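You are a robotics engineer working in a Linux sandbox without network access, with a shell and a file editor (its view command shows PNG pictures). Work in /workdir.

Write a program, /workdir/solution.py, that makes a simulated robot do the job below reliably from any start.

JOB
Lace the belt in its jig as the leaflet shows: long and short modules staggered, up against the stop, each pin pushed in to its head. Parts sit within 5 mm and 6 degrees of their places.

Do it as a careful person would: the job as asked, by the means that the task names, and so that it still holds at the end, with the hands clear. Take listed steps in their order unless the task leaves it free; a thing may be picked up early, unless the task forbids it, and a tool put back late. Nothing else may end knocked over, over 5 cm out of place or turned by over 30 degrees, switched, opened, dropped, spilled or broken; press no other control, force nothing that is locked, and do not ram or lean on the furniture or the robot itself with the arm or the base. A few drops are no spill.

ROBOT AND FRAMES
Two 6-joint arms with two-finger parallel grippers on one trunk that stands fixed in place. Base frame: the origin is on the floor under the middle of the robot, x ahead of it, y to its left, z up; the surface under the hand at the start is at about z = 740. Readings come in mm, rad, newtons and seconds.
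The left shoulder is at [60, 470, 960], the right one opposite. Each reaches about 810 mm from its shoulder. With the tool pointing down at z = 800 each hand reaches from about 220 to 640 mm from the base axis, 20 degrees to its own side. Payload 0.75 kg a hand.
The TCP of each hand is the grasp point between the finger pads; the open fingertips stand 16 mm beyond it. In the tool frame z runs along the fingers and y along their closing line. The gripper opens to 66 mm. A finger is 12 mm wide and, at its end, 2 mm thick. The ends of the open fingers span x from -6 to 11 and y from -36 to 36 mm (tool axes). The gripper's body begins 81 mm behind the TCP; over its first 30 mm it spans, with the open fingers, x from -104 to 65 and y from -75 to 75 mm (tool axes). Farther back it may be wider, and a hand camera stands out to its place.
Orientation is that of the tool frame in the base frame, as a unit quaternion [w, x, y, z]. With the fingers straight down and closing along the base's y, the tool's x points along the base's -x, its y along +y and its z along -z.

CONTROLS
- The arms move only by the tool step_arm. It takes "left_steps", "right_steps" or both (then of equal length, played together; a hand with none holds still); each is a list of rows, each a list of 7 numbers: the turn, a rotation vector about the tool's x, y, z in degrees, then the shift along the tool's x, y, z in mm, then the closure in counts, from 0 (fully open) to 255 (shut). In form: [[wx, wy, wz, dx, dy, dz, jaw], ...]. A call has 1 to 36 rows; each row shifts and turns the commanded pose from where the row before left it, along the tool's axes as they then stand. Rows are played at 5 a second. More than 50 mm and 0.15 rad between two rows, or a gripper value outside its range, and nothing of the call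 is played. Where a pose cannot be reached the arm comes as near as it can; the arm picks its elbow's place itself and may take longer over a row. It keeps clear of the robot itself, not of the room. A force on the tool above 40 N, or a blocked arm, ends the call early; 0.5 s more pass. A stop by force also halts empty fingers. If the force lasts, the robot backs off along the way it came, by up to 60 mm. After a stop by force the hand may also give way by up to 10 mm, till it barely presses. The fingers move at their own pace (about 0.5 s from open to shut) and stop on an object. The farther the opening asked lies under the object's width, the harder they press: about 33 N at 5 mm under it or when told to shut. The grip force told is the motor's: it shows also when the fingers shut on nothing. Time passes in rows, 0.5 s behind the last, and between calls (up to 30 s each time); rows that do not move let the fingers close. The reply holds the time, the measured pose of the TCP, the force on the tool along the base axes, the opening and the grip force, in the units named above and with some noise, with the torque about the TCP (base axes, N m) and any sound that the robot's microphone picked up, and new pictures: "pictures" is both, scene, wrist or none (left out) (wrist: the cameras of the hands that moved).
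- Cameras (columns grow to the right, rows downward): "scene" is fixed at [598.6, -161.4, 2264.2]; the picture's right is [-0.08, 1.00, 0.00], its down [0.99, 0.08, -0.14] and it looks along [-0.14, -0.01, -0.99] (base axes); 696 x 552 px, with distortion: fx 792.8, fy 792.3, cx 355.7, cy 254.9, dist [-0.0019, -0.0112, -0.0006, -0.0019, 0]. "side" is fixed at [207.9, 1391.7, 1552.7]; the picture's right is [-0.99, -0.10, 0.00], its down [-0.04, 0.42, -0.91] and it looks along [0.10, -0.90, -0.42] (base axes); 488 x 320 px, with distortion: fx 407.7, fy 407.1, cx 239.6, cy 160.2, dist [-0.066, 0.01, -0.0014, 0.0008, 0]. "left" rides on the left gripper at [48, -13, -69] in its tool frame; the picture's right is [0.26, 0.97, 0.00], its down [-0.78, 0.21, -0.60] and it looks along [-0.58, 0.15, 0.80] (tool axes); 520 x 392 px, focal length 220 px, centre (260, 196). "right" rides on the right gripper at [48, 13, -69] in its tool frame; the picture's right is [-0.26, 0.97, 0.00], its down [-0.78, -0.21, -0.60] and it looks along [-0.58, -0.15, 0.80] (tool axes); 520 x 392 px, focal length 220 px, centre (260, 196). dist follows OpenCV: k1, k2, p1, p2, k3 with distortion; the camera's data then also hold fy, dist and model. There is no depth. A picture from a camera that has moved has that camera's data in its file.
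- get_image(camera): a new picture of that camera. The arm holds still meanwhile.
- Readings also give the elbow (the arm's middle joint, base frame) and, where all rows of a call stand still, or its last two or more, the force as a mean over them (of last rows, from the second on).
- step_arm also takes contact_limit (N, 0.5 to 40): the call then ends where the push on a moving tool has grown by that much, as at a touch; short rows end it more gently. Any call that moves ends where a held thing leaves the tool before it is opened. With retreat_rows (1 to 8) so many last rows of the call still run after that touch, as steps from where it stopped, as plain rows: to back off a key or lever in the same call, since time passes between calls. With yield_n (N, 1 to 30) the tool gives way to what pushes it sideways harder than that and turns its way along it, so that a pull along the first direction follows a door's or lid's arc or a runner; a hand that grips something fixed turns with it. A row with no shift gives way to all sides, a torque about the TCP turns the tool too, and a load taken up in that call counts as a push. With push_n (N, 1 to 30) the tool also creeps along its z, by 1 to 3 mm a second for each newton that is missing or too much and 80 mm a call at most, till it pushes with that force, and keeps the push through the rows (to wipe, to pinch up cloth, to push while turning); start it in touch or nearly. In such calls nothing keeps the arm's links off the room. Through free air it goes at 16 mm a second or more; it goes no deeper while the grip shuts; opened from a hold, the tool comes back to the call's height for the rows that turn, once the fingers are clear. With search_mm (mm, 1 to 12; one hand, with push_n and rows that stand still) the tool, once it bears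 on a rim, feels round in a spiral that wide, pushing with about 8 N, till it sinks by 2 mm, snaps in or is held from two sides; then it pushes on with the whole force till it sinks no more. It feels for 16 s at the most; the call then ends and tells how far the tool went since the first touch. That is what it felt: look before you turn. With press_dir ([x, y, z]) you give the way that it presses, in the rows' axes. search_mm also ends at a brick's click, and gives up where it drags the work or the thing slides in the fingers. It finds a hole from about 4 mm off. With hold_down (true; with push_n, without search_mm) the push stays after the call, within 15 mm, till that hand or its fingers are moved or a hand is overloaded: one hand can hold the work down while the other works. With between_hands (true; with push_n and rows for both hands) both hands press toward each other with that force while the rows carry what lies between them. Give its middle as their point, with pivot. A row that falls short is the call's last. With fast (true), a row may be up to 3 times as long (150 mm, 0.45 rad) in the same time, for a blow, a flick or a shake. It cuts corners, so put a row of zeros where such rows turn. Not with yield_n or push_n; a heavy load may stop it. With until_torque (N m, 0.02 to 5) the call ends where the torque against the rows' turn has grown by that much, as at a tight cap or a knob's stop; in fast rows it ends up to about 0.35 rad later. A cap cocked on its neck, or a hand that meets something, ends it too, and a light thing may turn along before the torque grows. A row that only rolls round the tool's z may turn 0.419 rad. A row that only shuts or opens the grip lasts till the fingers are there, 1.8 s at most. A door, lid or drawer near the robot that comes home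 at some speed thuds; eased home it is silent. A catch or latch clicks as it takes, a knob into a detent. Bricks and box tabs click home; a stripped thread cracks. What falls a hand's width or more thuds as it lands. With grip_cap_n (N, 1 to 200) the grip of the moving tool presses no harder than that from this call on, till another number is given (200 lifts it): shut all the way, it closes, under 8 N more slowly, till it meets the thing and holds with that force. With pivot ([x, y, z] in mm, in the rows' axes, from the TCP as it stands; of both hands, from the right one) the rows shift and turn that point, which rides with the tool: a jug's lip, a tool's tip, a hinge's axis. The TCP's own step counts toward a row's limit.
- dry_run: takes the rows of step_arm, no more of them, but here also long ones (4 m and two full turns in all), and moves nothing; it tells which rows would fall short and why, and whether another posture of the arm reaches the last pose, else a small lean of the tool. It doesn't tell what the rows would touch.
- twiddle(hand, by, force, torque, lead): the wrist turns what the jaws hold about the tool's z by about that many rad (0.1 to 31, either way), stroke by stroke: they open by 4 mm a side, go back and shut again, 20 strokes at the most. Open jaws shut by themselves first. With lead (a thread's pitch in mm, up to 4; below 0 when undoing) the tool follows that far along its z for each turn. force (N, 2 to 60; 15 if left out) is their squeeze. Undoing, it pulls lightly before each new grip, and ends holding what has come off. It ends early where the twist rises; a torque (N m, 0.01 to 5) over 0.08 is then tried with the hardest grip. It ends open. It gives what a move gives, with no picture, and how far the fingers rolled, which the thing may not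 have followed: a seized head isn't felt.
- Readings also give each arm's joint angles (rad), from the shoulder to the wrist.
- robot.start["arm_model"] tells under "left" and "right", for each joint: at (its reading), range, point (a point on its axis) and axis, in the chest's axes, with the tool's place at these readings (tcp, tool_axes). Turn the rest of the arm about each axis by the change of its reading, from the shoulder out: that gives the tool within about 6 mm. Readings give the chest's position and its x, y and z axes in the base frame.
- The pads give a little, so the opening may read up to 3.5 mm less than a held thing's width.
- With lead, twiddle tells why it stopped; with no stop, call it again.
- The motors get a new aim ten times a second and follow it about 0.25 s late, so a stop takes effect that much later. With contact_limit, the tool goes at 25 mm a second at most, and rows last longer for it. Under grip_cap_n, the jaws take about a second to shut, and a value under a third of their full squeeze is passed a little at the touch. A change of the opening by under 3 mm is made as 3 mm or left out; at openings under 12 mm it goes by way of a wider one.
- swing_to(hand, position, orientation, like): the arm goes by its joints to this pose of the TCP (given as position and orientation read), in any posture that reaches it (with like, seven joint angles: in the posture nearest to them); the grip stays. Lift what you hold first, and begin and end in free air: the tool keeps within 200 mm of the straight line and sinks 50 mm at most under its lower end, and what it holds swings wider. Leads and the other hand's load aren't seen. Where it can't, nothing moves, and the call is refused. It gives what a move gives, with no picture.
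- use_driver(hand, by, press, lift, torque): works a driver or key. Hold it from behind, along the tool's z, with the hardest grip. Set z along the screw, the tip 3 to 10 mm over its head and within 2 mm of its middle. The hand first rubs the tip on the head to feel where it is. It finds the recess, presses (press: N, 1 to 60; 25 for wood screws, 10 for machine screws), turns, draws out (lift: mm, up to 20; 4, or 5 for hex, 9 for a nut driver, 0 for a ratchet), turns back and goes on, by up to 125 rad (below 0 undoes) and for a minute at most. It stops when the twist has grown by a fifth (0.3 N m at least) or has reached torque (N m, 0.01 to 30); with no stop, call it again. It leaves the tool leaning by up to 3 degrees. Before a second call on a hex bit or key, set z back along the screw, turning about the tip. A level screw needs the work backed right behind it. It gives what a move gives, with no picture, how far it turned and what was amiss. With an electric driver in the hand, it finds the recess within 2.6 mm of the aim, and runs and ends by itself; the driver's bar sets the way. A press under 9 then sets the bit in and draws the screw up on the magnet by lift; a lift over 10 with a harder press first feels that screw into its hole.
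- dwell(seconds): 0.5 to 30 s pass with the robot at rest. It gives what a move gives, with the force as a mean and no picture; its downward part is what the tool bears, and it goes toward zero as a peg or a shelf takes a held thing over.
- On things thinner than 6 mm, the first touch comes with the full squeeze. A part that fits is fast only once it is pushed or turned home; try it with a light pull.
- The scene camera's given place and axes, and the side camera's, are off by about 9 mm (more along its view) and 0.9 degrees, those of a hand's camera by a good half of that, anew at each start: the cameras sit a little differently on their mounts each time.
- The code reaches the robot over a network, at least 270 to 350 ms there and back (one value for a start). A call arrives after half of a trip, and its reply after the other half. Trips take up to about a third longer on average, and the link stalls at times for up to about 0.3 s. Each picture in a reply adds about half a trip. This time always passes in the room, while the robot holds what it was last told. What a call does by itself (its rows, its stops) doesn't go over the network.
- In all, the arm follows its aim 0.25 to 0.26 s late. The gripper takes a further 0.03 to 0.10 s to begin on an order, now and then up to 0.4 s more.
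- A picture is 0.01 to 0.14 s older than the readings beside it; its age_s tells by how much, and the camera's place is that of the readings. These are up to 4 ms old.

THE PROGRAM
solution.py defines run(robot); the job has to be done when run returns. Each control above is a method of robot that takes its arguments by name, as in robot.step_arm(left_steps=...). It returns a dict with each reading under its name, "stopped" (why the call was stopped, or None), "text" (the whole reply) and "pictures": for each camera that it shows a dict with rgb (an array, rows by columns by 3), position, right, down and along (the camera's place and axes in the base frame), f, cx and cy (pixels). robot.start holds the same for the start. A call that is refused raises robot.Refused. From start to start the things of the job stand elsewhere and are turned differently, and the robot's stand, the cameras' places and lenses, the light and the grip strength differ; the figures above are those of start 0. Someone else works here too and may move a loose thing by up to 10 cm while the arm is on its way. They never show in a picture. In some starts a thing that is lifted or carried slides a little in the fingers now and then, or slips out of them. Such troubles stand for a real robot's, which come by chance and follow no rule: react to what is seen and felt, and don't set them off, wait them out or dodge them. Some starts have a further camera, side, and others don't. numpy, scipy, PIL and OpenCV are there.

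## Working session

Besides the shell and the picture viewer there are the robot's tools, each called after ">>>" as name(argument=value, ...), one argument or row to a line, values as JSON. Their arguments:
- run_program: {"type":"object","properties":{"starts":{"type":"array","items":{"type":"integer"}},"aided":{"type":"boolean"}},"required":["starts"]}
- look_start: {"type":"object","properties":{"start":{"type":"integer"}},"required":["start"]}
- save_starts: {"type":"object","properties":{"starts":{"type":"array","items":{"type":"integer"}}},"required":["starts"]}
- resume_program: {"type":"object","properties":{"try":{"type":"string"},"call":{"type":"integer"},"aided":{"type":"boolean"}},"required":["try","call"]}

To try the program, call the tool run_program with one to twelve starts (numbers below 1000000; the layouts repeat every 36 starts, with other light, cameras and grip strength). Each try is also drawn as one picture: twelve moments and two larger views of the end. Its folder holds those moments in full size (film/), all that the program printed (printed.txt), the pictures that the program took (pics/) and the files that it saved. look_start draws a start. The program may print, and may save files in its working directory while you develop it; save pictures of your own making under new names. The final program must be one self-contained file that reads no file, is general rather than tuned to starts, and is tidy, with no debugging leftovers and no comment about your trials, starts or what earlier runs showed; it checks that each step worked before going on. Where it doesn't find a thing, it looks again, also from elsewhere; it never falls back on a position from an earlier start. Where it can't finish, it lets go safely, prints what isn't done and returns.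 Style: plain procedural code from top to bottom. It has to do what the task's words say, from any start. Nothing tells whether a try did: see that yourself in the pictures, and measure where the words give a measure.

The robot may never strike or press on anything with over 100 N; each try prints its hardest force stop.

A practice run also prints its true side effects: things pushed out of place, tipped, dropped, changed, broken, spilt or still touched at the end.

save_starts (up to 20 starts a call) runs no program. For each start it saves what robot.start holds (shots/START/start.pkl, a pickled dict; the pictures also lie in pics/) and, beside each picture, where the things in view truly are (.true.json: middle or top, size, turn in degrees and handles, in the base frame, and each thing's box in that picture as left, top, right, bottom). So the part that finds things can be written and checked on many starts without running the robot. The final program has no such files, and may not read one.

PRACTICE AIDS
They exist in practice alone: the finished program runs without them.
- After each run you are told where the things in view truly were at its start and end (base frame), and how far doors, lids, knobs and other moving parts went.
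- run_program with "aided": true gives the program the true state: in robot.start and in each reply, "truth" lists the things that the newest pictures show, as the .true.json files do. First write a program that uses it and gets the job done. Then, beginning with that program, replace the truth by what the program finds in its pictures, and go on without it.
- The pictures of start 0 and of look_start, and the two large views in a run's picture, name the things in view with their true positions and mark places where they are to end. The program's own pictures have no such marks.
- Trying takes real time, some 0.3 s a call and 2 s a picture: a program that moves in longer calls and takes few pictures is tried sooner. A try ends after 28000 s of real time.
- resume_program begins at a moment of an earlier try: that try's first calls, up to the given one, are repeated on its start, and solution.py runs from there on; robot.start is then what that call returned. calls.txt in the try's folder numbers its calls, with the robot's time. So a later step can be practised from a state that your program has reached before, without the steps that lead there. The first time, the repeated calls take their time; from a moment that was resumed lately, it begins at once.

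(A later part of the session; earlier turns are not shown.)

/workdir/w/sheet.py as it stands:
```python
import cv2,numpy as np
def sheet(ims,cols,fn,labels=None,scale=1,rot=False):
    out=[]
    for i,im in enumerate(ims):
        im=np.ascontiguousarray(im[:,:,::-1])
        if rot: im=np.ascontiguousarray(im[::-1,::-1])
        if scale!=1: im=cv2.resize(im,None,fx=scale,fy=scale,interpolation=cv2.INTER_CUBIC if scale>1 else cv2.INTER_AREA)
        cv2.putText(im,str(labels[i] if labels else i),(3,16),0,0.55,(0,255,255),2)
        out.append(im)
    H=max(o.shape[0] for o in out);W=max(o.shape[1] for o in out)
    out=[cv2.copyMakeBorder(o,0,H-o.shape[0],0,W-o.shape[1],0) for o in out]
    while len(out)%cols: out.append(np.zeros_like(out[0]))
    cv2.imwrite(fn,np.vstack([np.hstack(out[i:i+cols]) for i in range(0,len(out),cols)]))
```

>>> run_program(
  starts=[312,313,314,315,316,317,318,319,320,321,322,323],
)

```text
start 312: the program ran to its end; ended at 1828 s after 760 calls; force stops 0; side effects: none; picture: runs/063_start312/film.png
truly, at the start (base frame, mm): long belt module middle [282.0, 177.0, 747.0], turned -120.0 degrees; short belt module middle [245.0, 68.0, 747.0], turned -96.0 degrees; long belt module middle [296.0, -32.0, 747.0], turned -84.0 degrees; short belt module middle [461.0, 157.0, 747.0], turned -179.0 degrees; hinge pin middle [302.0, -538.0, 759.0], turned -62.0 degrees; long belt module middle [375.0, 65.0, 747.0], turned -93.0 degrees; short belt module middle [432.0, -61.0, 747.0], turned -89.0 degrees; hinge pin middle [335.0, -520.0, 759.0], turned -62.0 degrees; long belt module middle [544.0, 234.0, 747.0], turned 85.0 degrees; short belt module middle [469.0, 49.0, 747.0], turned -106.0 degrees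; hinge pin middle [369.0, -502.0, 759.0], turned -62.0 degrees; long belt module middle [557.0, -70.0, 747.0], turned -25.0 degrees; short belt module middle [573.0, 53.0, 747.0], turned 80.0 degrees; hinge pin middle [403.0, -484.0, 759.0], turned -62.0 degrees
truly, at the end (base frame, mm): long belt module middle [429.0, -199.0, 765.0], turned 90.0 degrees; short belt module middle [466.0, -174.0, 765.0], turned 90.0 degrees; long belt module middle [504.0, -199.0, 765.0], turned 90.0 degrees; short belt module middle [353.0, -274.0, 765.0], turned 91.0 degrees; hinge pin middle [372.0, -226.0, 764.0], turned -89.0 degrees; long belt module middle [391.0, -249.0, 765.0], turned -90.0 degrees; short belt module middle [504.0, -274.0, 765.0], turned -90.0 degrees; hinge pin middle [410.0, -226.0, 764.0], turned -90.0 degrees; long belt module middle [353.0, -200.0, 765.0], turned 91.0 degrees; short belt module middle [429.0, -274.0, 765.0], turned -90.0 degrees; hinge pin middle [448.0, -226.0, 764.0], turned -90.0 degrees; long belt module middle [466.0, -249.0, 765.0], turned -90.0 degrees; short belt module middle [391.0, -174.0, 765.0], turned 90.0 degrees; hinge pin middle [485.0, -227.0, 764.0], turned -90.0 degrees; pin rest middle [352.0, -508.0, 750.0], turned -62.0 degrees
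Mishap: long 5 lies otherwise than expected.
The belt is laced and up against the stop.

start 313: the program ran to its end; ended at 1714 s after 740 calls; force stops 0; side effects: none; picture: runs/063_start313/film.png
truly, at the start (base frame, mm): long belt module middle [299.0, 198.0, 747.0], turned -40.0 degrees; short belt module middle [245.0, 77.0, 747.0], turned -91.0 degrees; long belt module middle [263.0, -43.0, 747.0], turned -80.0 degrees; short belt module middle [446.0, 308.0, 747.0], turned -109.0 degrees; hinge pin middle [357.0, -555.0, 759.0], turned -86.0 degrees; long belt module middle [357.0, 39.0, 747.0], turned -86.0 degrees; short belt module middle [373.0, -73.0, 747.0], turned 138.0 degrees; hinge pin middle [395.0, -553.0, 759.0], turned -86.0 degrees; long belt module middle [558.0, 185.0, 747.0], turned -152.0 degrees; short belt module middle [480.0, 79.0, 747.0], turned -69.0 degrees; hinge pin middle [433.0, -550.0, 759.0], turned -86.0 degrees; long belt module middle [461.0, -52.0, 747.0], turned -88.0 degrees; short belt module middle [557.0, -8.0, 747.0], turned 9.0 degrees; hinge pin middle [471.0, -547.0, 759.0], turned -86.0 degrees
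truly, at the end (base frame, mm): long belt module middle [392.0, -249.0, 765.0], turned -90.0 degrees; short belt module middle [467.0, -174.0, 765.0], turned 90.0 degrees; long belt module middle [504.0, -199.0, 765.0], turned 90.0 degrees; short belt module middle [354.0, -274.0, 765.0], turned -89.0 degrees; hinge pin middle [372.0, -226.0, 764.0], turned -90.0 degrees; long belt module middle [429.0, -199.0, 765.0], turned -90.0 degrees; short belt module middle [504.0, -274.0, 765.0], turned -90.0 degrees; hinge pin middle [411.0, -227.0, 764.0], turned -90.0 degrees; long belt module middle [354.0, -199.0, 765.0], turned 90.0 degrees; short belt module middle [391.0, -174.0, 765.0], turned -90.0 degrees; hinge pin middle [448.0, -226.0, 764.0], turned -90.0 degrees; long belt module middle [467.0, -249.0, 765.0], turned -90.0 degrees; short belt module middle [429.0, -274.0, 765.0], turned -90.0 degrees; hinge pin middle [485.0, -226.0, 764.0], turned -90.0 degrees; pin rest middle [417.0, -548.0, 750.0], turned -87.0 degrees; belt leaflet middle [711.0, -291.0, 873.0], turned -102.0 degrees
Mishap: short 4 is not where it was.
The belt is laced and up against the stop.

start 314: the program ran to its end; ended at 1584 s after 699 calls; force stops 0; side effects: none; picture: runs/063_start314/film.png
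truly, at the start (base frame, mm): long belt module middle [249.0, 137.0, 747.0], turned -83.0 degrees; short belt module middle [278.0, 19.0, 747.0], turned -101.0 degrees; long belt module middle [281.0, -92.0, 747.0], turned -104.0 degrees; short belt module middle [334.0, 186.0, 747.0], turned -111.0 degrees; hinge pin middle [408.0, -662.0, 759.0], turned -70.0 degrees; long belt module middle [364.0, 28.0, 747.0], turned -88.0 degrees; short belt module middle [418.0, -109.0, 747.0], turned -98.0 degrees; hinge pin middle [444.0, -650.0, 759.0], turned -70.0 degrees; long belt module middle [498.0, 136.0, 747.0], turned -167.0 degrees; short belt module middle [482.0, -5.0, 747.0], turned 122.0 degrees; hinge pin middle [480.0, -637.0, 759.0], turned -70.0 degrees; long belt module middle [571.0, -116.0, 747.0], turned 2.0 degrees; short belt module middle [573.0, -1.0, 747.0], turned -84.0 degrees; hinge pin middle [516.0, -624.0, 759.0], turned -70.0 degrees
truly, at the end (base frame, mm): long belt module middle [391.0, -299.0, 765.0], turned -90.0 degrees; short belt module middle [466.0, -225.0, 765.0], turned 90.0 degrees; long belt module middle [504.0, -249.0, 765.0], turned 90.0 degrees; short belt module middle [354.0, -324.0, 765.0], turned 91.0 degrees; hinge pin middle [372.0, -276.0, 764.0], turned -90.0 degrees; long belt module middle [466.0, -300.0, 765.0], turned -90.0 degrees; short belt module middle [504.0, -324.0, 765.0], turned 90.0 degrees; hinge pin middle [410.0, -276.0, 764.0], turned -90.0 degrees; long belt module middle [354.0, -249.0, 765.0], turned 90.0 degrees; short belt module middle [429.0, -324.0, 765.0], turned 90.0 degrees; hinge pin middle [448.0, -276.0, 764.0], turned -90.0 degrees; long belt module middle [429.0, -249.0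, 765.0], turned -90.0 degrees; short belt module middle [391.0, -224.0, 765.0], turned -90.0 degrees; hinge pin middle [485.0, -278.0, 764.0], turned -90.0 degrees; pin rest middle [460.0, -641.0, 750.0], turned -70.0 degrees; belt leaflet middle [757.0, -309.0, 873.0], turned -85.0 degrees
The belt is laced and up against the stop.

start 315: the program ran to its end; ended at 1841 s after 763 calls; force stops 0; side effects: none; picture: runs/063_start315/film.png
truly, at the start (base frame, mm): long belt module middle [247.0, 182.0, 747.0], turned -89.0 degrees; short belt module middle [252.0, 52.0, 747.0], turned -70.0 degrees; long belt module middle [298.0, -56.0, 747.0], turned 35.0 degrees; short belt module middle [357.0, 279.0, 747.0], turned 9.0 degrees; hinge pin middle [468.0, -481.0, 759.0], turned -97.0 degrees; long belt module middle [383.0, 103.0, 747.0], turned -101.0 degrees; short belt module middle [404.0, -76.0, 747.0], turned -28.0 degrees; hinge pin middle [505.0, -486.0, 759.0], turned -97.0 degrees; long belt module middle [509.0, 193.0, 747.0], turned -3.0 degrees; short belt module middle [505.0, 77.0, 747.0], turned -124.0 degrees; hinge pin middle [543.0, -491.0, 759.0], turned -97.0 degrees; long belt module middle [495.0, -34.0, 747.0], turned -100.0 degrees; short belt module middle [619.0, 111.0, 747.0], turned -128.0 degrees; hinge pin middle [581.0, -495.0, 759.0], turned -97.0 degrees; belt leaflet middle [703.0, -171.0, 873.0], turned -81.0 degrees
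truly, at the end (base frame, mm): long belt module middle [391.0, -249.0, 765.0], turned 90.0 degrees; short belt module middle [467.0, -174.0, 765.0], turned 90.0 degrees; long belt module middle [504.0, -200.0, 765.0], turned -90.0 degrees; short belt module middle [353.0, -274.0, 765.0], turned -89.0 degrees; hinge pin middle [485.0, -226.0, 764.0], turned -90.0 degrees; long belt module middle [429.0, -199.0, 765.0], turned -90.0 degrees; short belt module middle [504.0, -274.0, 765.0], turned 90.0 degrees; hinge pin middle [448.0, -227.0, 764.0], turned -90.0 degrees; long belt module middle [353.0, -199.0, 765.0], turned -90.0 degrees; short belt module middle [429.0, -274.0, 765.0], turned -90.0 degrees; hinge pin middle [410.0, -226.0, 764.0], turned -90.0 degrees; long belt module middle [466.0, -249.0, 765.0], turned -90.0 degrees; short belt module middle [391.0, -174.0, 765.0], turned -90.0 degrees; hinge pin middle [372.0, -226.0, 764.0], turned -90.0 degrees; pin rest middle [523.0, -485.0, 750.0], turned -97.0 degrees
The belt is laced and up against the stop.

start 316: the program ran to its end; ended at 1896 s after 777 calls; force stops 0; side effects: none; picture: runs/063_start316/film.png
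truly, at the start (base frame, mm): long belt module middle [279.0, 278.0, 747.0], turned 77.0 degrees; short belt module middle [290.0, 129.0, 747.0], turned -98.0 degrees; long belt module middle [261.0, 16.0, 747.0], turned -77.0 degrees; short belt module middle [385.0, 265.0, 747.0], turned -119.0 degrees; hinge pin middle [283.0, -409.0, 759.0], turned -114.0 degrees; long belt module middle [378.0, 111.0, 747.0], turned -67.0 degrees; short belt module middle [359.0, -13.0, 747.0], turned 7.0 degrees; hinge pin middle [318.0, -425.0, 759.0], turned -114.0 degrees; long belt module middle [609.0, 231.0, 747.0], turned -136.0 degrees; short belt module middle [478.0, 145.0, 747.0], turned -105.0 degrees; hinge pin middle [353.0, -440.0, 759.0], turned -114.0 degrees; long belt module middle [488.0, 5.0, 747.0], turned 56.0 degrees; short belt module middle [600.0, 112.0, 747.0], turned -78.0 degrees; hinge pin middle [388.0, -455.0, 759.0], turned -114.0 degrees; pin rest middle [336.0, -429.0, 750.0], turned -114.0 degrees; belt leaflet middle [691.0, -281.0, 873.0], turned -81.0 degrees
truly, at the end (base frame, mm): long belt module middle [391.0, -199.0, 765.0], turned -90.0 degrees; short belt module middle [467.0, -124.0, 765.0], turned 90.0 degrees; long belt module middle [504.0, -149.0, 765.0], turned 90.0 degrees; short belt module middle [353.0, -224.0, 765.0], turned 90.0 degrees; hinge pin middle [373.0, -176.0, 764.0], turned -90.0 degrees; long belt module middle [429.0, -149.0, 765.0], turned -90.0 degrees; short belt module middle [504.0, -224.0, 765.0], turned -90.0 degrees; hinge pin middle [410.0, -176.0, 764.0], turned -90.0 degrees; long belt module middle [354.0, -149.0, 765.0], turned 90.0 degrees; short belt module middle [429.0, -224.0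, 765.0], turned -90.0 degrees; hinge pin middle [448.0, -177.0, 764.0], turned -90.0 degrees; long belt module middle [467.0, -199.0, 765.0], turned -90.0 degrees; short belt module middle [391.0, -124.0, 765.0], turned -90.0 degrees; hinge pin middle [485.0, -176.0, 764.0], turned -90.0 degrees; pin rest middle [338.0, -430.0, 750.0], turned -114.0 degrees; belt leaflet middle [691.0, -281.0, 873.0], turned -81.0 degrees
Mishap: short 2 lies otherwise than expected.
Mishap: long 1 is not where it was.
Mishap: the right arm was stopped (stopped in row 5 (right hand): the held thing left the tool; the commanded pose is now the measured one).
The belt is laced and up against the stop.

start 317: the program ran to its end; ended at 1524 s after 676 calls; force stops 0; side effects: none; picture: runs/063_start317/film.png
truly, at the start (base frame, mm): long belt module middle [270.0, 14.0, 747.0], turned -93.0 degrees; short belt module middle [282.0, -86.0, 747.0], turned -105.0 degrees; long belt module middle [289.0, -196.0, 747.0], turned -102.0 degrees; short belt module middle [372.0, 116.0, 747.0], turned 107.0 degrees; hinge pin middle [366.0, -717.0, 759.0], turned -68.0 degrees; long belt module middle [423.0, -105.0, 747.0], turned -93.0 degrees; short belt module middle [399.0, -212.0, 747.0], turned -70.0 degrees; hinge pin middle [401.0, -702.0, 759.0], turned -68.0 degrees; long belt module middle [525.0, 68.0, 747.0], turned 116.0 degrees; short belt module middle [507.0, -84.0, 747.0], turned -111.0 degrees; hinge pin middle [437.0, -688.0, 759.0], turned -68.0 degrees; long belt module middle [506.0, -227.0, 747.0], turned 13.0 degrees; short belt module middle [685.0, -157.0, 747.0], turned 34.0 degrees; hinge pin middle [472.0, -674.0, 759.0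], turned -68.0 degrees
truly, at the end (base frame, mm): long belt module middle [391.0, -399.0, 765.0], turned 90.0 degrees; short belt module middle [467.0, -324.0, 765.0], turned 90.0 degrees; long belt module middle [504.0, -349.0, 765.0], turned -90.0 degrees; short belt module middle [392.0, -324.0, 765.0], turned 90.0 degrees; hinge pin middle [373.0, -376.0, 764.0], turned -90.0 degrees; long belt module middle [429.0, -349.0, 765.0], turned 90.0 degrees; short belt module middle [504.0, -424.0, 765.0], turned 90.0 degrees; hinge pin middle [410.0, -376.0, 764.0], turned -90.0 degrees; long belt module middle [353.0, -349.0, 765.0], turned 90.0 degrees; short belt module middle [429.0, -424.0, 765.0], turned -90.0 degrees; hinge pin middle [448.0, -377.0, 764.0], turned -90.0 degrees; long belt module middle [467.0, -399.0, 765.0], turned 90.0 degrees; short belt module middle [354.0, -424.0, 765.0], turned -89.0 degrees; hinge pin middle [486.0, -376.0, 764.0], turned -90.0 degrees; pin rest middle [417.0, -693.0, 750.0], turned -68.0 degrees; belt leaflet middle [768.0, -440.0, 873.0], turned -87.0 degrees
Mishap: the right arm was stopped (stopped in row 8 (right hand): the held thing left the tool; the commanded pose is now the measured one).
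Mishap: long 3 lies otherwise than expected.
The belt is laced and up against the stop.

start 318: the program ran to its end; ended at 1588 s after 703 calls; force stops 0; side effects: none; picture: runs/063_start318/film.png
truly, at the start (base frame, mm): long belt module middle [272.0, 11.0, 747.0], turned -94.0 degrees; short belt module middle [257.0, -95.0, 747.0], turned -85.0 degrees; long belt module middle [249.0, -192.0, 747.0], turned -81.0 degrees; short belt module middle [317.0, 130.0, 747.0], turned -71.0 degrees; hinge pin middle [271.0, -643.0, 759.0], turned -75.0 degrees; long belt module middle [376.0, -61.0, 747.0], turned 114.0 degrees; short belt module middle [356.0, -221.0, 747.0], turned -136.0 degrees; hinge pin middle [307.0, -633.0, 759.0], turned -75.0 degrees; long belt module middle [581.0, 78.0, 747.0], turned -98.0 degrees; short belt module middle [560.0, -163.0, 747.0], turned -96.0 degrees; hinge pin middle [344.0, -623.0, 759.0], turned -75.0 degrees; long belt module middle [468.0, -194.0, 747.0], turned -91.0 degrees; short belt module middle [502.0, -35.0, 747.0], turned 133.0 degrees; hinge pin middle [381.0, -613.0, 759.0], turned -75.0 degrees; belt leaflet middle [695.0, -438.0, 873.0], turned -102.0 degrees; pin rest middle [324.0, -625.0, 750.0], turned -75.0 degrees
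truly, at the end (base frame, mm): long belt module middle [391.0, -399.0, 765.0], turned 90.0 degrees; short belt module middle [466.0, -324.0, 765.0], turned 90.0 degrees; long belt module middle [504.0, -349.0, 765.0], turned 90.0 degrees; short belt module middle [353.0, -424.0, 765.0], turned 90.0 degrees; hinge pin middle [372.0, -377.0, 764.0], turned -90.0 degrees; long belt module middle [429.0, -349.0, 765.0], turned -90.0 degrees; short belt module middle [504.0, -424.0, 765.0], turned -90.0 degrees; hinge pin middle [410.0, -377.0, 764.0], turned -90.0 degrees; long belt module middle [354.0, -349.0, 765.0], turned -90.0 degrees; short belt module middle [429.0, -424.0, 765.0], turned -90.0 degrees; hinge pin middle [448.0, -376.0, 764.0], turned -90.0 degrees; long belt module middle [466.0, -399.0, 765.0], turned 90.0 degrees; short belt module middle [391.0, -324.0, 765.0], turned 90.0 degrees; hinge pin middle [485.0, -376.0, 764.0], turned -90.0 degrees; pin rest middle [326.0, -624.0, 750.0], turned -75.0 degrees; belt leaflet middle [695.0, -438.0, 873.0], turned -102.0 degrees
Mishap: short 1 lies otherwise than expected.
The belt is laced and up against the stop.

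start 319: the program ran to its end; ended at 1849 s after 762 calls; force stops 0; side effects: none; picture: runs/063_start319/film.png
truly, at the start (base frame, mm): long belt module middle [261.0, 224.0, 747.0], turned -69.0 degrees; short belt module middle [380.0, 160.0, 747.0], turned -109.0 degrees; long belt module middle [277.0, 16.0, 747.0], turned -111.0 degrees; short belt module middle [367.0, 270.0, 747.0], turned -120.0 degrees; hinge pin middle [277.0, -470.0, 759.0], turned -71.0 degrees; long belt module middle [421.0, 59.0, 747.0], turned 3.0 degrees; short belt module middle [412.0, -39.0, 747.0], turned -136.0 degrees; hinge pin middle [313.0, -458.0, 759.0], turned -71.0 degrees; long belt module middle [590.0, 269.0, 747.0], turned -127.0 degrees; short belt module middle [481.0, 167.0, 747.0], turned -136.0 degrees; hinge pin middle [349.0, -446.0, 759.0], turned -71.0 degrees; long belt module middle [516.0, 23.0, 747.0], turned 93.0 degrees; short belt module middle [632.0, 118.0, 747.0], turned 152.0 degrees; hinge pin middle [385.0, -434.0, 759.0], turned -71.0 degrees; belt leaflet middle [720.0, -179.0, 873.0], turned -101.0 degrees
truly, at the end (base frame, mm): long belt module middle [391.0, -199.0, 765.0], turned -90.0 degrees; short belt module middle [466.0, -124.0, 765.0], turned 90.0 degrees; long belt module middle [504.0, -149.0, 765.0], turned 90.0 degrees; short belt module middle [391.0, -124.0, 765.0], turned 90.0 degrees; hinge pin middle [372.0, -176.0, 764.0], turned -90.0 degrees; long belt module middle [466.0, -199.0, 765.0], turned -90.0 degrees; short belt module middle [504.0, -224.0, 765.0], turned -90.0 degrees; hinge pin middle [410.0, -177.0, 764.0], turned -90.0 degrees; long belt module middle [354.0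, -149.0, 765.0], turned -90.0 degrees; short belt module middle [429.0, -224.0, 765.0], turned 90.0 degrees; hinge pin middle [448.0, -177.0, 764.0], turned -90.0 degrees; long belt module middle [429.0, -149.0, 765.0], turned 90.0 degrees; short belt module middle [354.0, -224.0, 765.0], turned 91.0 degrees; hinge pin middle [485.0, -176.0, 764.0], turned -90.0 degrees; pin rest middle [332.0, -448.0, 750.0], turned -72.0 degrees
The belt is laced and up against the stop.

start 320: the program ran to its end; ended at 1738 s after 727 calls; force stops 0; side effects: none; picture: runs/063_start320/film.png
truly, at the start (base frame, mm): long belt module middle [399.0, 248.0, 747.0], turned 12.0 degrees; short belt module middle [256.0, 15.0, 747.0], turned -86.0 degrees; long belt module middle [272.0, -78.0, 747.0], turned -88.0 degrees; short belt module middle [361.0, 119.0, 747.0], turned 118.0 degrees; hinge pin middle [369.0, -533.0, 759.0], turned -98.0 degrees; long belt module middle [398.0, 24.0, 747.0], turned -153.0 degrees; short belt module middle [375.0, -121.0, 747.0], turned -80.0 degrees; hinge pin middle [406.0, -538.0, 759.0], turned -98.0 degrees; long belt module middle [584.0, 155.0, 747.0], turned -158.0 degrees; short belt module middle [509.0, 46.0, 747.0], turned -149.0 degrees; hinge pin middle [444.0, -543.0, 759.0], turned -98.0 degrees; long belt module middle [473.0, -92.0, 747.0], turned -96.0 degrees; short belt module middle [577.0, -98.0, 747.0], turned 40.0 degrees; hinge pin middle [481.0, -548.0, 759.0], turned -98.0 degrees
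truly, at the end (base frame, mm): long belt module middle [391.0, -299.0, 765.0], turned -90.0 degrees; short belt module middle [466.0, -224.0, 765.0], turned 90.0 degrees; long belt module middle [504.0, -249.0, 765.0], turned 90.0 degrees; short belt module middle [391.0, -224.0, 765.0], turned 90.0 degrees; hinge pin middle [372.0, -276.0, 764.0], turned -89.0 degrees; long belt module middle [429.0, -249.0, 765.0], turned 90.0 degrees; short belt module middle [504.0, -324.0, 765.0], turned 90.0 degrees; hinge pin middle [410.0, -277.0, 764.0], turned -90.0 degrees; long belt module middle [353.0, -249.0, 765.0], turned 90.0 degrees; short belt module middle [353.0, -324.0, 765.0], turned 91.0 degrees; hinge pin middle [448.0, -276.0, 764.0], turned -90.0 degrees; long belt module middle [466.0, -299.0, 765.0], turned -90.0 degrees; short belt module middle [429.0, -324.0, 765.0], turned 90.0 degrees; hinge pin middle [485.0, -276.0, 764.0], turned -90.0 degrees; pin rest middle [426.0, -537.0, 750.0], turned -98.0 degrees; belt leaflet middle [677.0, -368.0, 873.0], turned -87.0 degrees
The belt is laced and up against the stop.

start 321: the program ran to its end; ended at 1834 s after 779 calls; force stops 0; side effects: none; picture: runs/063_start321/film.png
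truly, at the start (base frame, mm): long belt module middle [300.0, 331.0, 747.0], turned 124.0 degrees; short belt module middle [347.0, 234.0, 747.0], turned 91.0 degrees; long belt module middle [255.0, 42.0, 747.0], turned -80.0 degrees; short belt module middle [437.0, 293.0, 747.0], turned 105.0 degrees; hinge pin middle [418.0, -596.0, 759.0], turned -52.0 degrees; long belt module middle [377.0, 133.0, 747.0], turned -72.0 degrees; short belt module middle [334.0, 2.0, 747.0], turned -92.0 degrees; hinge pin middle [448.0, -573.0, 759.0], turned -52.0 degrees; long belt module middle [543.0, 218.0, 747.0], turned 94.0 degrees; short belt module middle [515.0, 108.0, 747.0], turned -69.0 degrees; hinge pin middle [478.0, -550.0, 759.0], turned -52.0 degrees; long belt module middle [505.0, 15.0, 747.0], turned 173.0 degrees; short belt module middle [647.0, 89.0, 747.0], turned -57.0 degrees; hinge pin middle [508.0, -527.0, 759.0], turned -52.0 degrees; pin rest middle [461.0, -559.0, 750.0], turned -52.0 degrees; roll middle [340.0, -980.0, 750.0], turned -40.0 degrees
truly, at the end (base frame, mm): long belt module middle [389.0, -200.0, 765.0], turned 90.0 degrees; short belt module middle [428.0, -224.0, 765.0], turned 90.0 degrees; long belt module middle [504.0, -149.0, 765.0], turned 90.0 degrees; short belt module middle [351.0, -224.0, 765.0], turned 91.0 degrees; hinge pin middle [370.0, -176.0, 764.0], turned -90.0 degrees; long belt module middle [428.0, -150.0, 765.0], turned -90.0 degrees; short belt module middle [504.0, -224.0, 765.0], turned 90.0 degrees; hinge pin middle [409.0, -177.0, 764.0], turned -90.0 degrees; long belt module middle [351.0, -150.0, 765.0], turned 91.0 degrees; short belt module middle [466.0, -125.0, 765.0], turned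 -90.0 degrees; hinge pin middle [447.0, -177.0, 764.0], turned -90.0 degrees; long belt module middle [466.0, -199.0, 765.0], turned 90.0 degrees; short belt module middle [389.0, -125.0, 765.0], turned -90.0 degrees; hinge pin middle [485.0, -177.0, 764.0], turned -90.0 degrees; pin rest middle [461.0, -559.0, 750.0], turned -52.0 degrees
Mishap: long 3 lies otherwise than expected.
The belt is laced and up against the stop.

start 322: the program ran to its end; ended at 1893 s after 822 calls; force stops 0; side effects: none; picture: runs/063_start322/film.png
truly, at the start (base frame, mm): long belt module middle [322.0, 200.0, 747.0], turned -107.0 degrees; short belt module middle [325.0, 62.0, 747.0], turned -100.0 degrees; long belt module middle [306.0, -43.0, 747.0], turned -76.0 degrees; short belt module middle [444.0, 221.0, 747.0], turned 160.0 degrees; hinge pin middle [483.0, -623.0, 759.0], turned -63.0 degrees; long belt module middle [426.0, 61.0, 747.0], turned -86.0 degrees; short belt module middle [447.0, -57.0, 747.0], turned -109.0 degrees; hinge pin middle [517.0, -605.0, 759.0], turned -63.0 degrees; long belt module middle [575.0, 209.0, 747.0], turned 18.0 degrees; short belt module middle [517.0, 94.0, 747.0], turned -94.0 degrees; hinge pin middle [551.0, -588.0, 759.0], turned -63.0 degrees; long belt module middle [559.0, -56.0, 747.0], turned 50.0 degrees; short belt module middle [601.0, 121.0, 747.0], turned -70.0 degrees; hinge pin middle [585.0, -571.0, 759.0], turned -63.0 degrees; pin rest middle [532.0, -594.0, 750.0], turned -63.0 degrees; roll middle [390.0, -1030.0, 750.0], turned -40.0 degrees
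truly, at the end (base frame, mm): long belt module middle [441.0, -249.0, 765.0], turned 90.0 degrees; short belt module middle [516.0, -174.0, 765.0], turned 90.0 degrees; long belt module middle [554.0, -200.0, 765.0], turned 90.0 degrees; short belt module middle [441.0, -174.0, 765.0], turned 90.0 degrees; hinge pin middle [460.0, -227.0, 764.0], turned -90.0 degrees; long belt module middle [516.0, -249.0, 765.0], turned -90.0 degrees; short belt module middle [554.0, -275.0, 765.0], turned -90.0 degrees; long belt module middle [404.0, -199.0, 765.0], turned -90.0 degrees; short belt module middle [479.0, -274.0, 765.0], turned -90.0 degrees; long belt module middle [479.0, -199.0, 765.0], turned 90.0 degrees; short belt module middle [403.0, -274.0, 765.0], turned -90.0 degrees; hinge pin middle [422.0, -226.0, 764.0], turned -90.0 degrees; pin rest middle [532.0, -594.0, 750.0], turned -62.0 degrees
The belt is laced and up against the stop.

start 323: the program ran to its end; ended at 1535 s after 656 calls; force stops 0; side effects: none; picture: runs/063_start323/film.png
truly, at the start (base frame, mm): long belt module middle [311.0, 88.0, 747.0], turned 131.0 degrees; short belt module middle [271.0, -35.0, 747.0], turned -95.0 degrees; long belt module middle [268.0, -145.0, 747.0], turned -83.0 degrees; short belt module middle [448.0, 187.0, 747.0], turned -4.0 degrees; hinge pin middle [304.0, -589.0, 759.0], turned -111.0 degrees; long belt module middle [364.0, -42.0, 747.0], turned -93.0 degrees; short belt module middle [349.0, -164.0, 747.0], turned 115.0 degrees; hinge pin middle [339.0, -603.0, 759.0], turned -111.0 degrees; long belt module middle [560.0, 23.0, 747.0], turned -84.0 degrees; short belt module middle [469.0, 13.0, 747.0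], turned -116.0 degrees; hinge pin middle [375.0, -617.0, 759.0], turned -111.0 degrees; long belt module middle [477.0, -148.0, 747.0], turned 89.0 degrees; short belt module middle [564.0, -138.0, 747.0], turned -96.0 degrees; hinge pin middle [410.0, -630.0, 759.0], turned -111.0 degrees; belt leaflet middle [752.0, -314.0, 873.0], turned -93.0 degrees
truly, at the end (base frame, mm): long belt module middle [391.0, -349.0, 765.0], turned 90.0 degrees; short belt module middle [466.0, -274.0, 765.0], turned 90.0 degrees; long belt module middle [504.0, -299.0, 765.0], turned 90.0 degrees; short belt module middle [353.0, -374.0, 765.0], turned -89.0 degrees; hinge pin middle [372.0, -326.0, 764.0], turned -89.0 degrees; long belt module middle [429.0, -299.0, 765.0], turned 90.0 degrees; short belt module middle [504.0, -374.0, 765.0], turned -90.0 degrees; hinge pin middle [410.0, -326.0, 764.0], turned -90.0 degrees; long belt module middle [353.0, -300.0, 765.0], turned -89.0 degrees; short belt module middle [391.0, -274.0, 765.0], turned -90.0 degrees; hinge pin middle [448.0, -326.0, 764.0], turned -90.0 degrees; long belt module middle [466.0, -349.0, 765.0], turned -90.0 degrees; short belt module middle [429.0, -374.0, 765.0], turned -90.0 degrees; hinge pin middle [485.0, -326.0, 764.0], turned -90.0 degrees; pin rest middle [358.0, -607.0, 750.0], turned -111.0 degrees; belt leaflet middle [752.0, -314.0, 873.0], turned -93.0 degrees
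The belt is laced and up against the stop.
```

View /workdir/runs/063_start322/film.png

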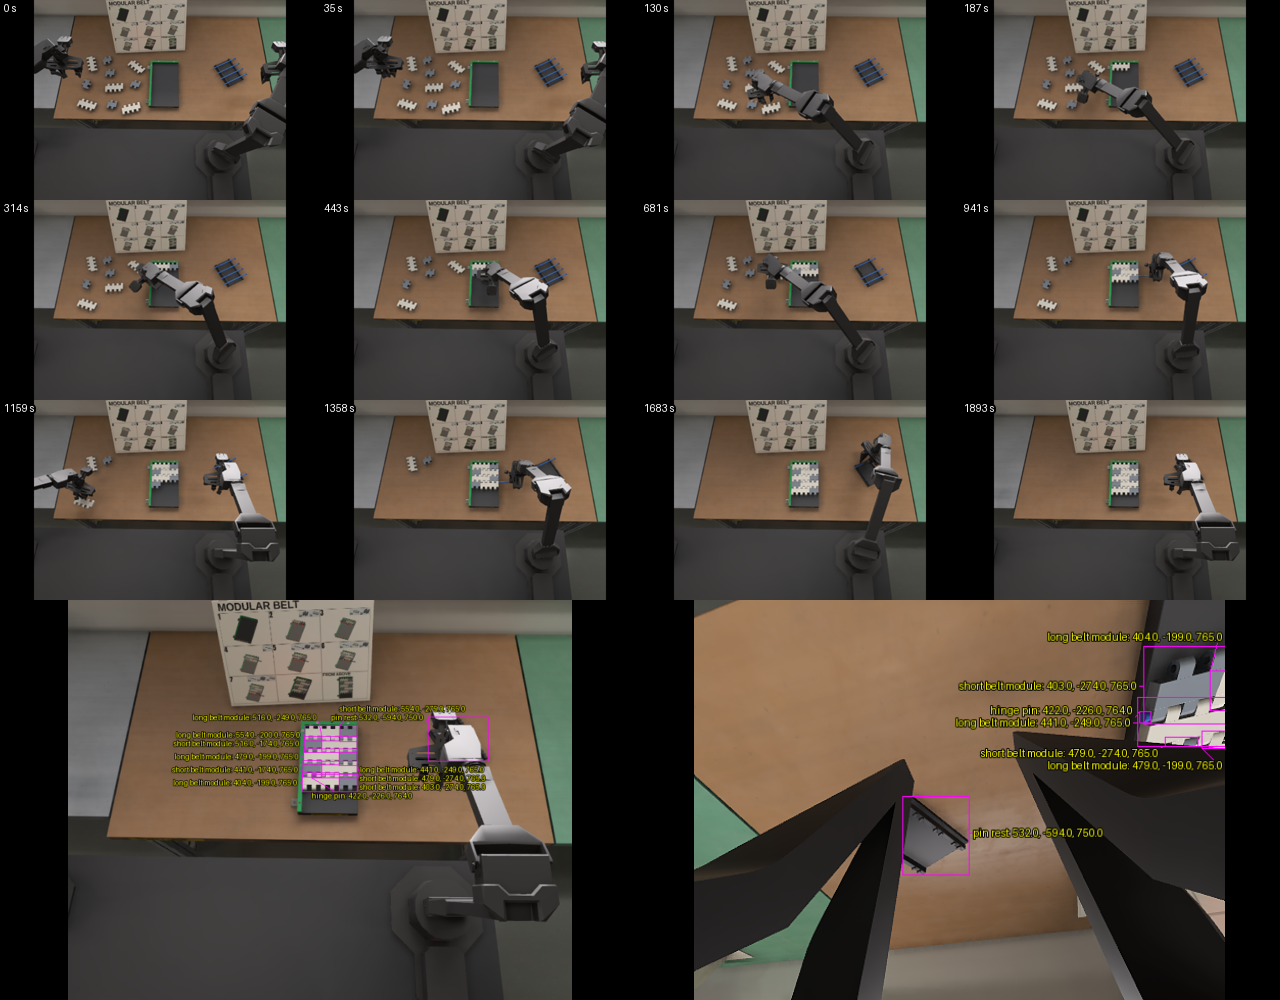

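```bash
cd /workdir && ls runs/063_start322 && ls runs/063_start322/film && ls runs/063_start322/pics | tail -24 && cat w/show.py
```

```text
calls.txt
film
film.png
pics
printed.txt
solution.py
00_0s.png
01_35s.png
02_130s.png
03_187s.png
04_314s.png
05_443s.png
06_681s.png
07_941s.png
08_1159s.png
09_1358s.png
10_1683s.png
11_1893s.png
809_right.json
809_right.png
815_right.json
815_right.png
830_right.json
830_right.png
844_right.json
844_right.png
847_right.json
847_right.png
857_right.json
857_right.png
860_right.json
860_right.png
868_right.json
868_right.png
871_right.json
871_right.png
874_right.json
874_right.png
878_right.json
878_right.png
880_right.json
880_right.png
import sys,pickle,cv2,numpy as np; sys.path.insert(0,'/workdir/w')
from sheet import sheet
def views(run):
    f=open(f'/workdir/runs/{run}/views.pkl','rb');V={}
    while True:
        try: v=pickle.load(f)
        except EOFError: return V
        v['picture']['rgb']=cv2.imdecode(v['picture']['rgb'],1);V[v['n']]=v
if __name__=='__main__':
    V=views(sys.argv[1]);ns=[int(a) for a in sys.argv[2].split(',')];sc=float(sys.argv[3]) if len(sys.argv)>3 else 1.5
    crop=[int(a) for a in sys.argv[4].split(',')] if len(sys.argv)>4 else (0,520,0,392);ims=[]
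    for n in ns:
        v=V[n];im=cv2.resize(v['picture']['rgb'],None,fx=sc,fy=sc,interpolation=cv2.INTER_CUBIC)
        if 'raw' not in sys.argv:
          for name,ok,U in v['marks']:
            for u in U: cv2.circle(im,(int((u[0]+.5)*sc*16-8),int((u[1]+.5)*sc*16-8)),16,(255,0,0) if ok else (255,0,255),-1,cv2.LINE_AA,4)
        ims.append(im[int(crop[2]*sc):int(crop[3]*sc),int(crop[0]*sc):int(crop[1]*sc)])
    sheet(ims,max(1,min(len(ns),int(1700//ims[0].shape[1]))),'/workdir/w/a.png',labels=ns)
```

```bash
cd /workdir && cat > w/heads.py <<'E'
import sys,glob,cv2,numpy as np
sys.path.insert(0,'/workdir/w')
from sheet import sheet
ims=[];labels=[]
for run in sys.argv[1:]:
    fs=sorted(glob.glob(f'/workdir/runs/{run}/pics/*_right.png'),key=lambda f:int(f.split('/')[-1].split('_')[0]))[-6:-2]
    for f in fs:
        im=cv2.imread(f)[...,::-1]
        ims.append(np.ascontiguousarray(im[0:260,60:480]));labels.append(run[-3:]+' '+f.split('/')[-1][:3])
sheet(ims,4,'/workdir/w/a.png',labels=labels)
E
python w/heads.py 063_start322 063_start321 063_start316 063_start317
```

```text
(no output)
```

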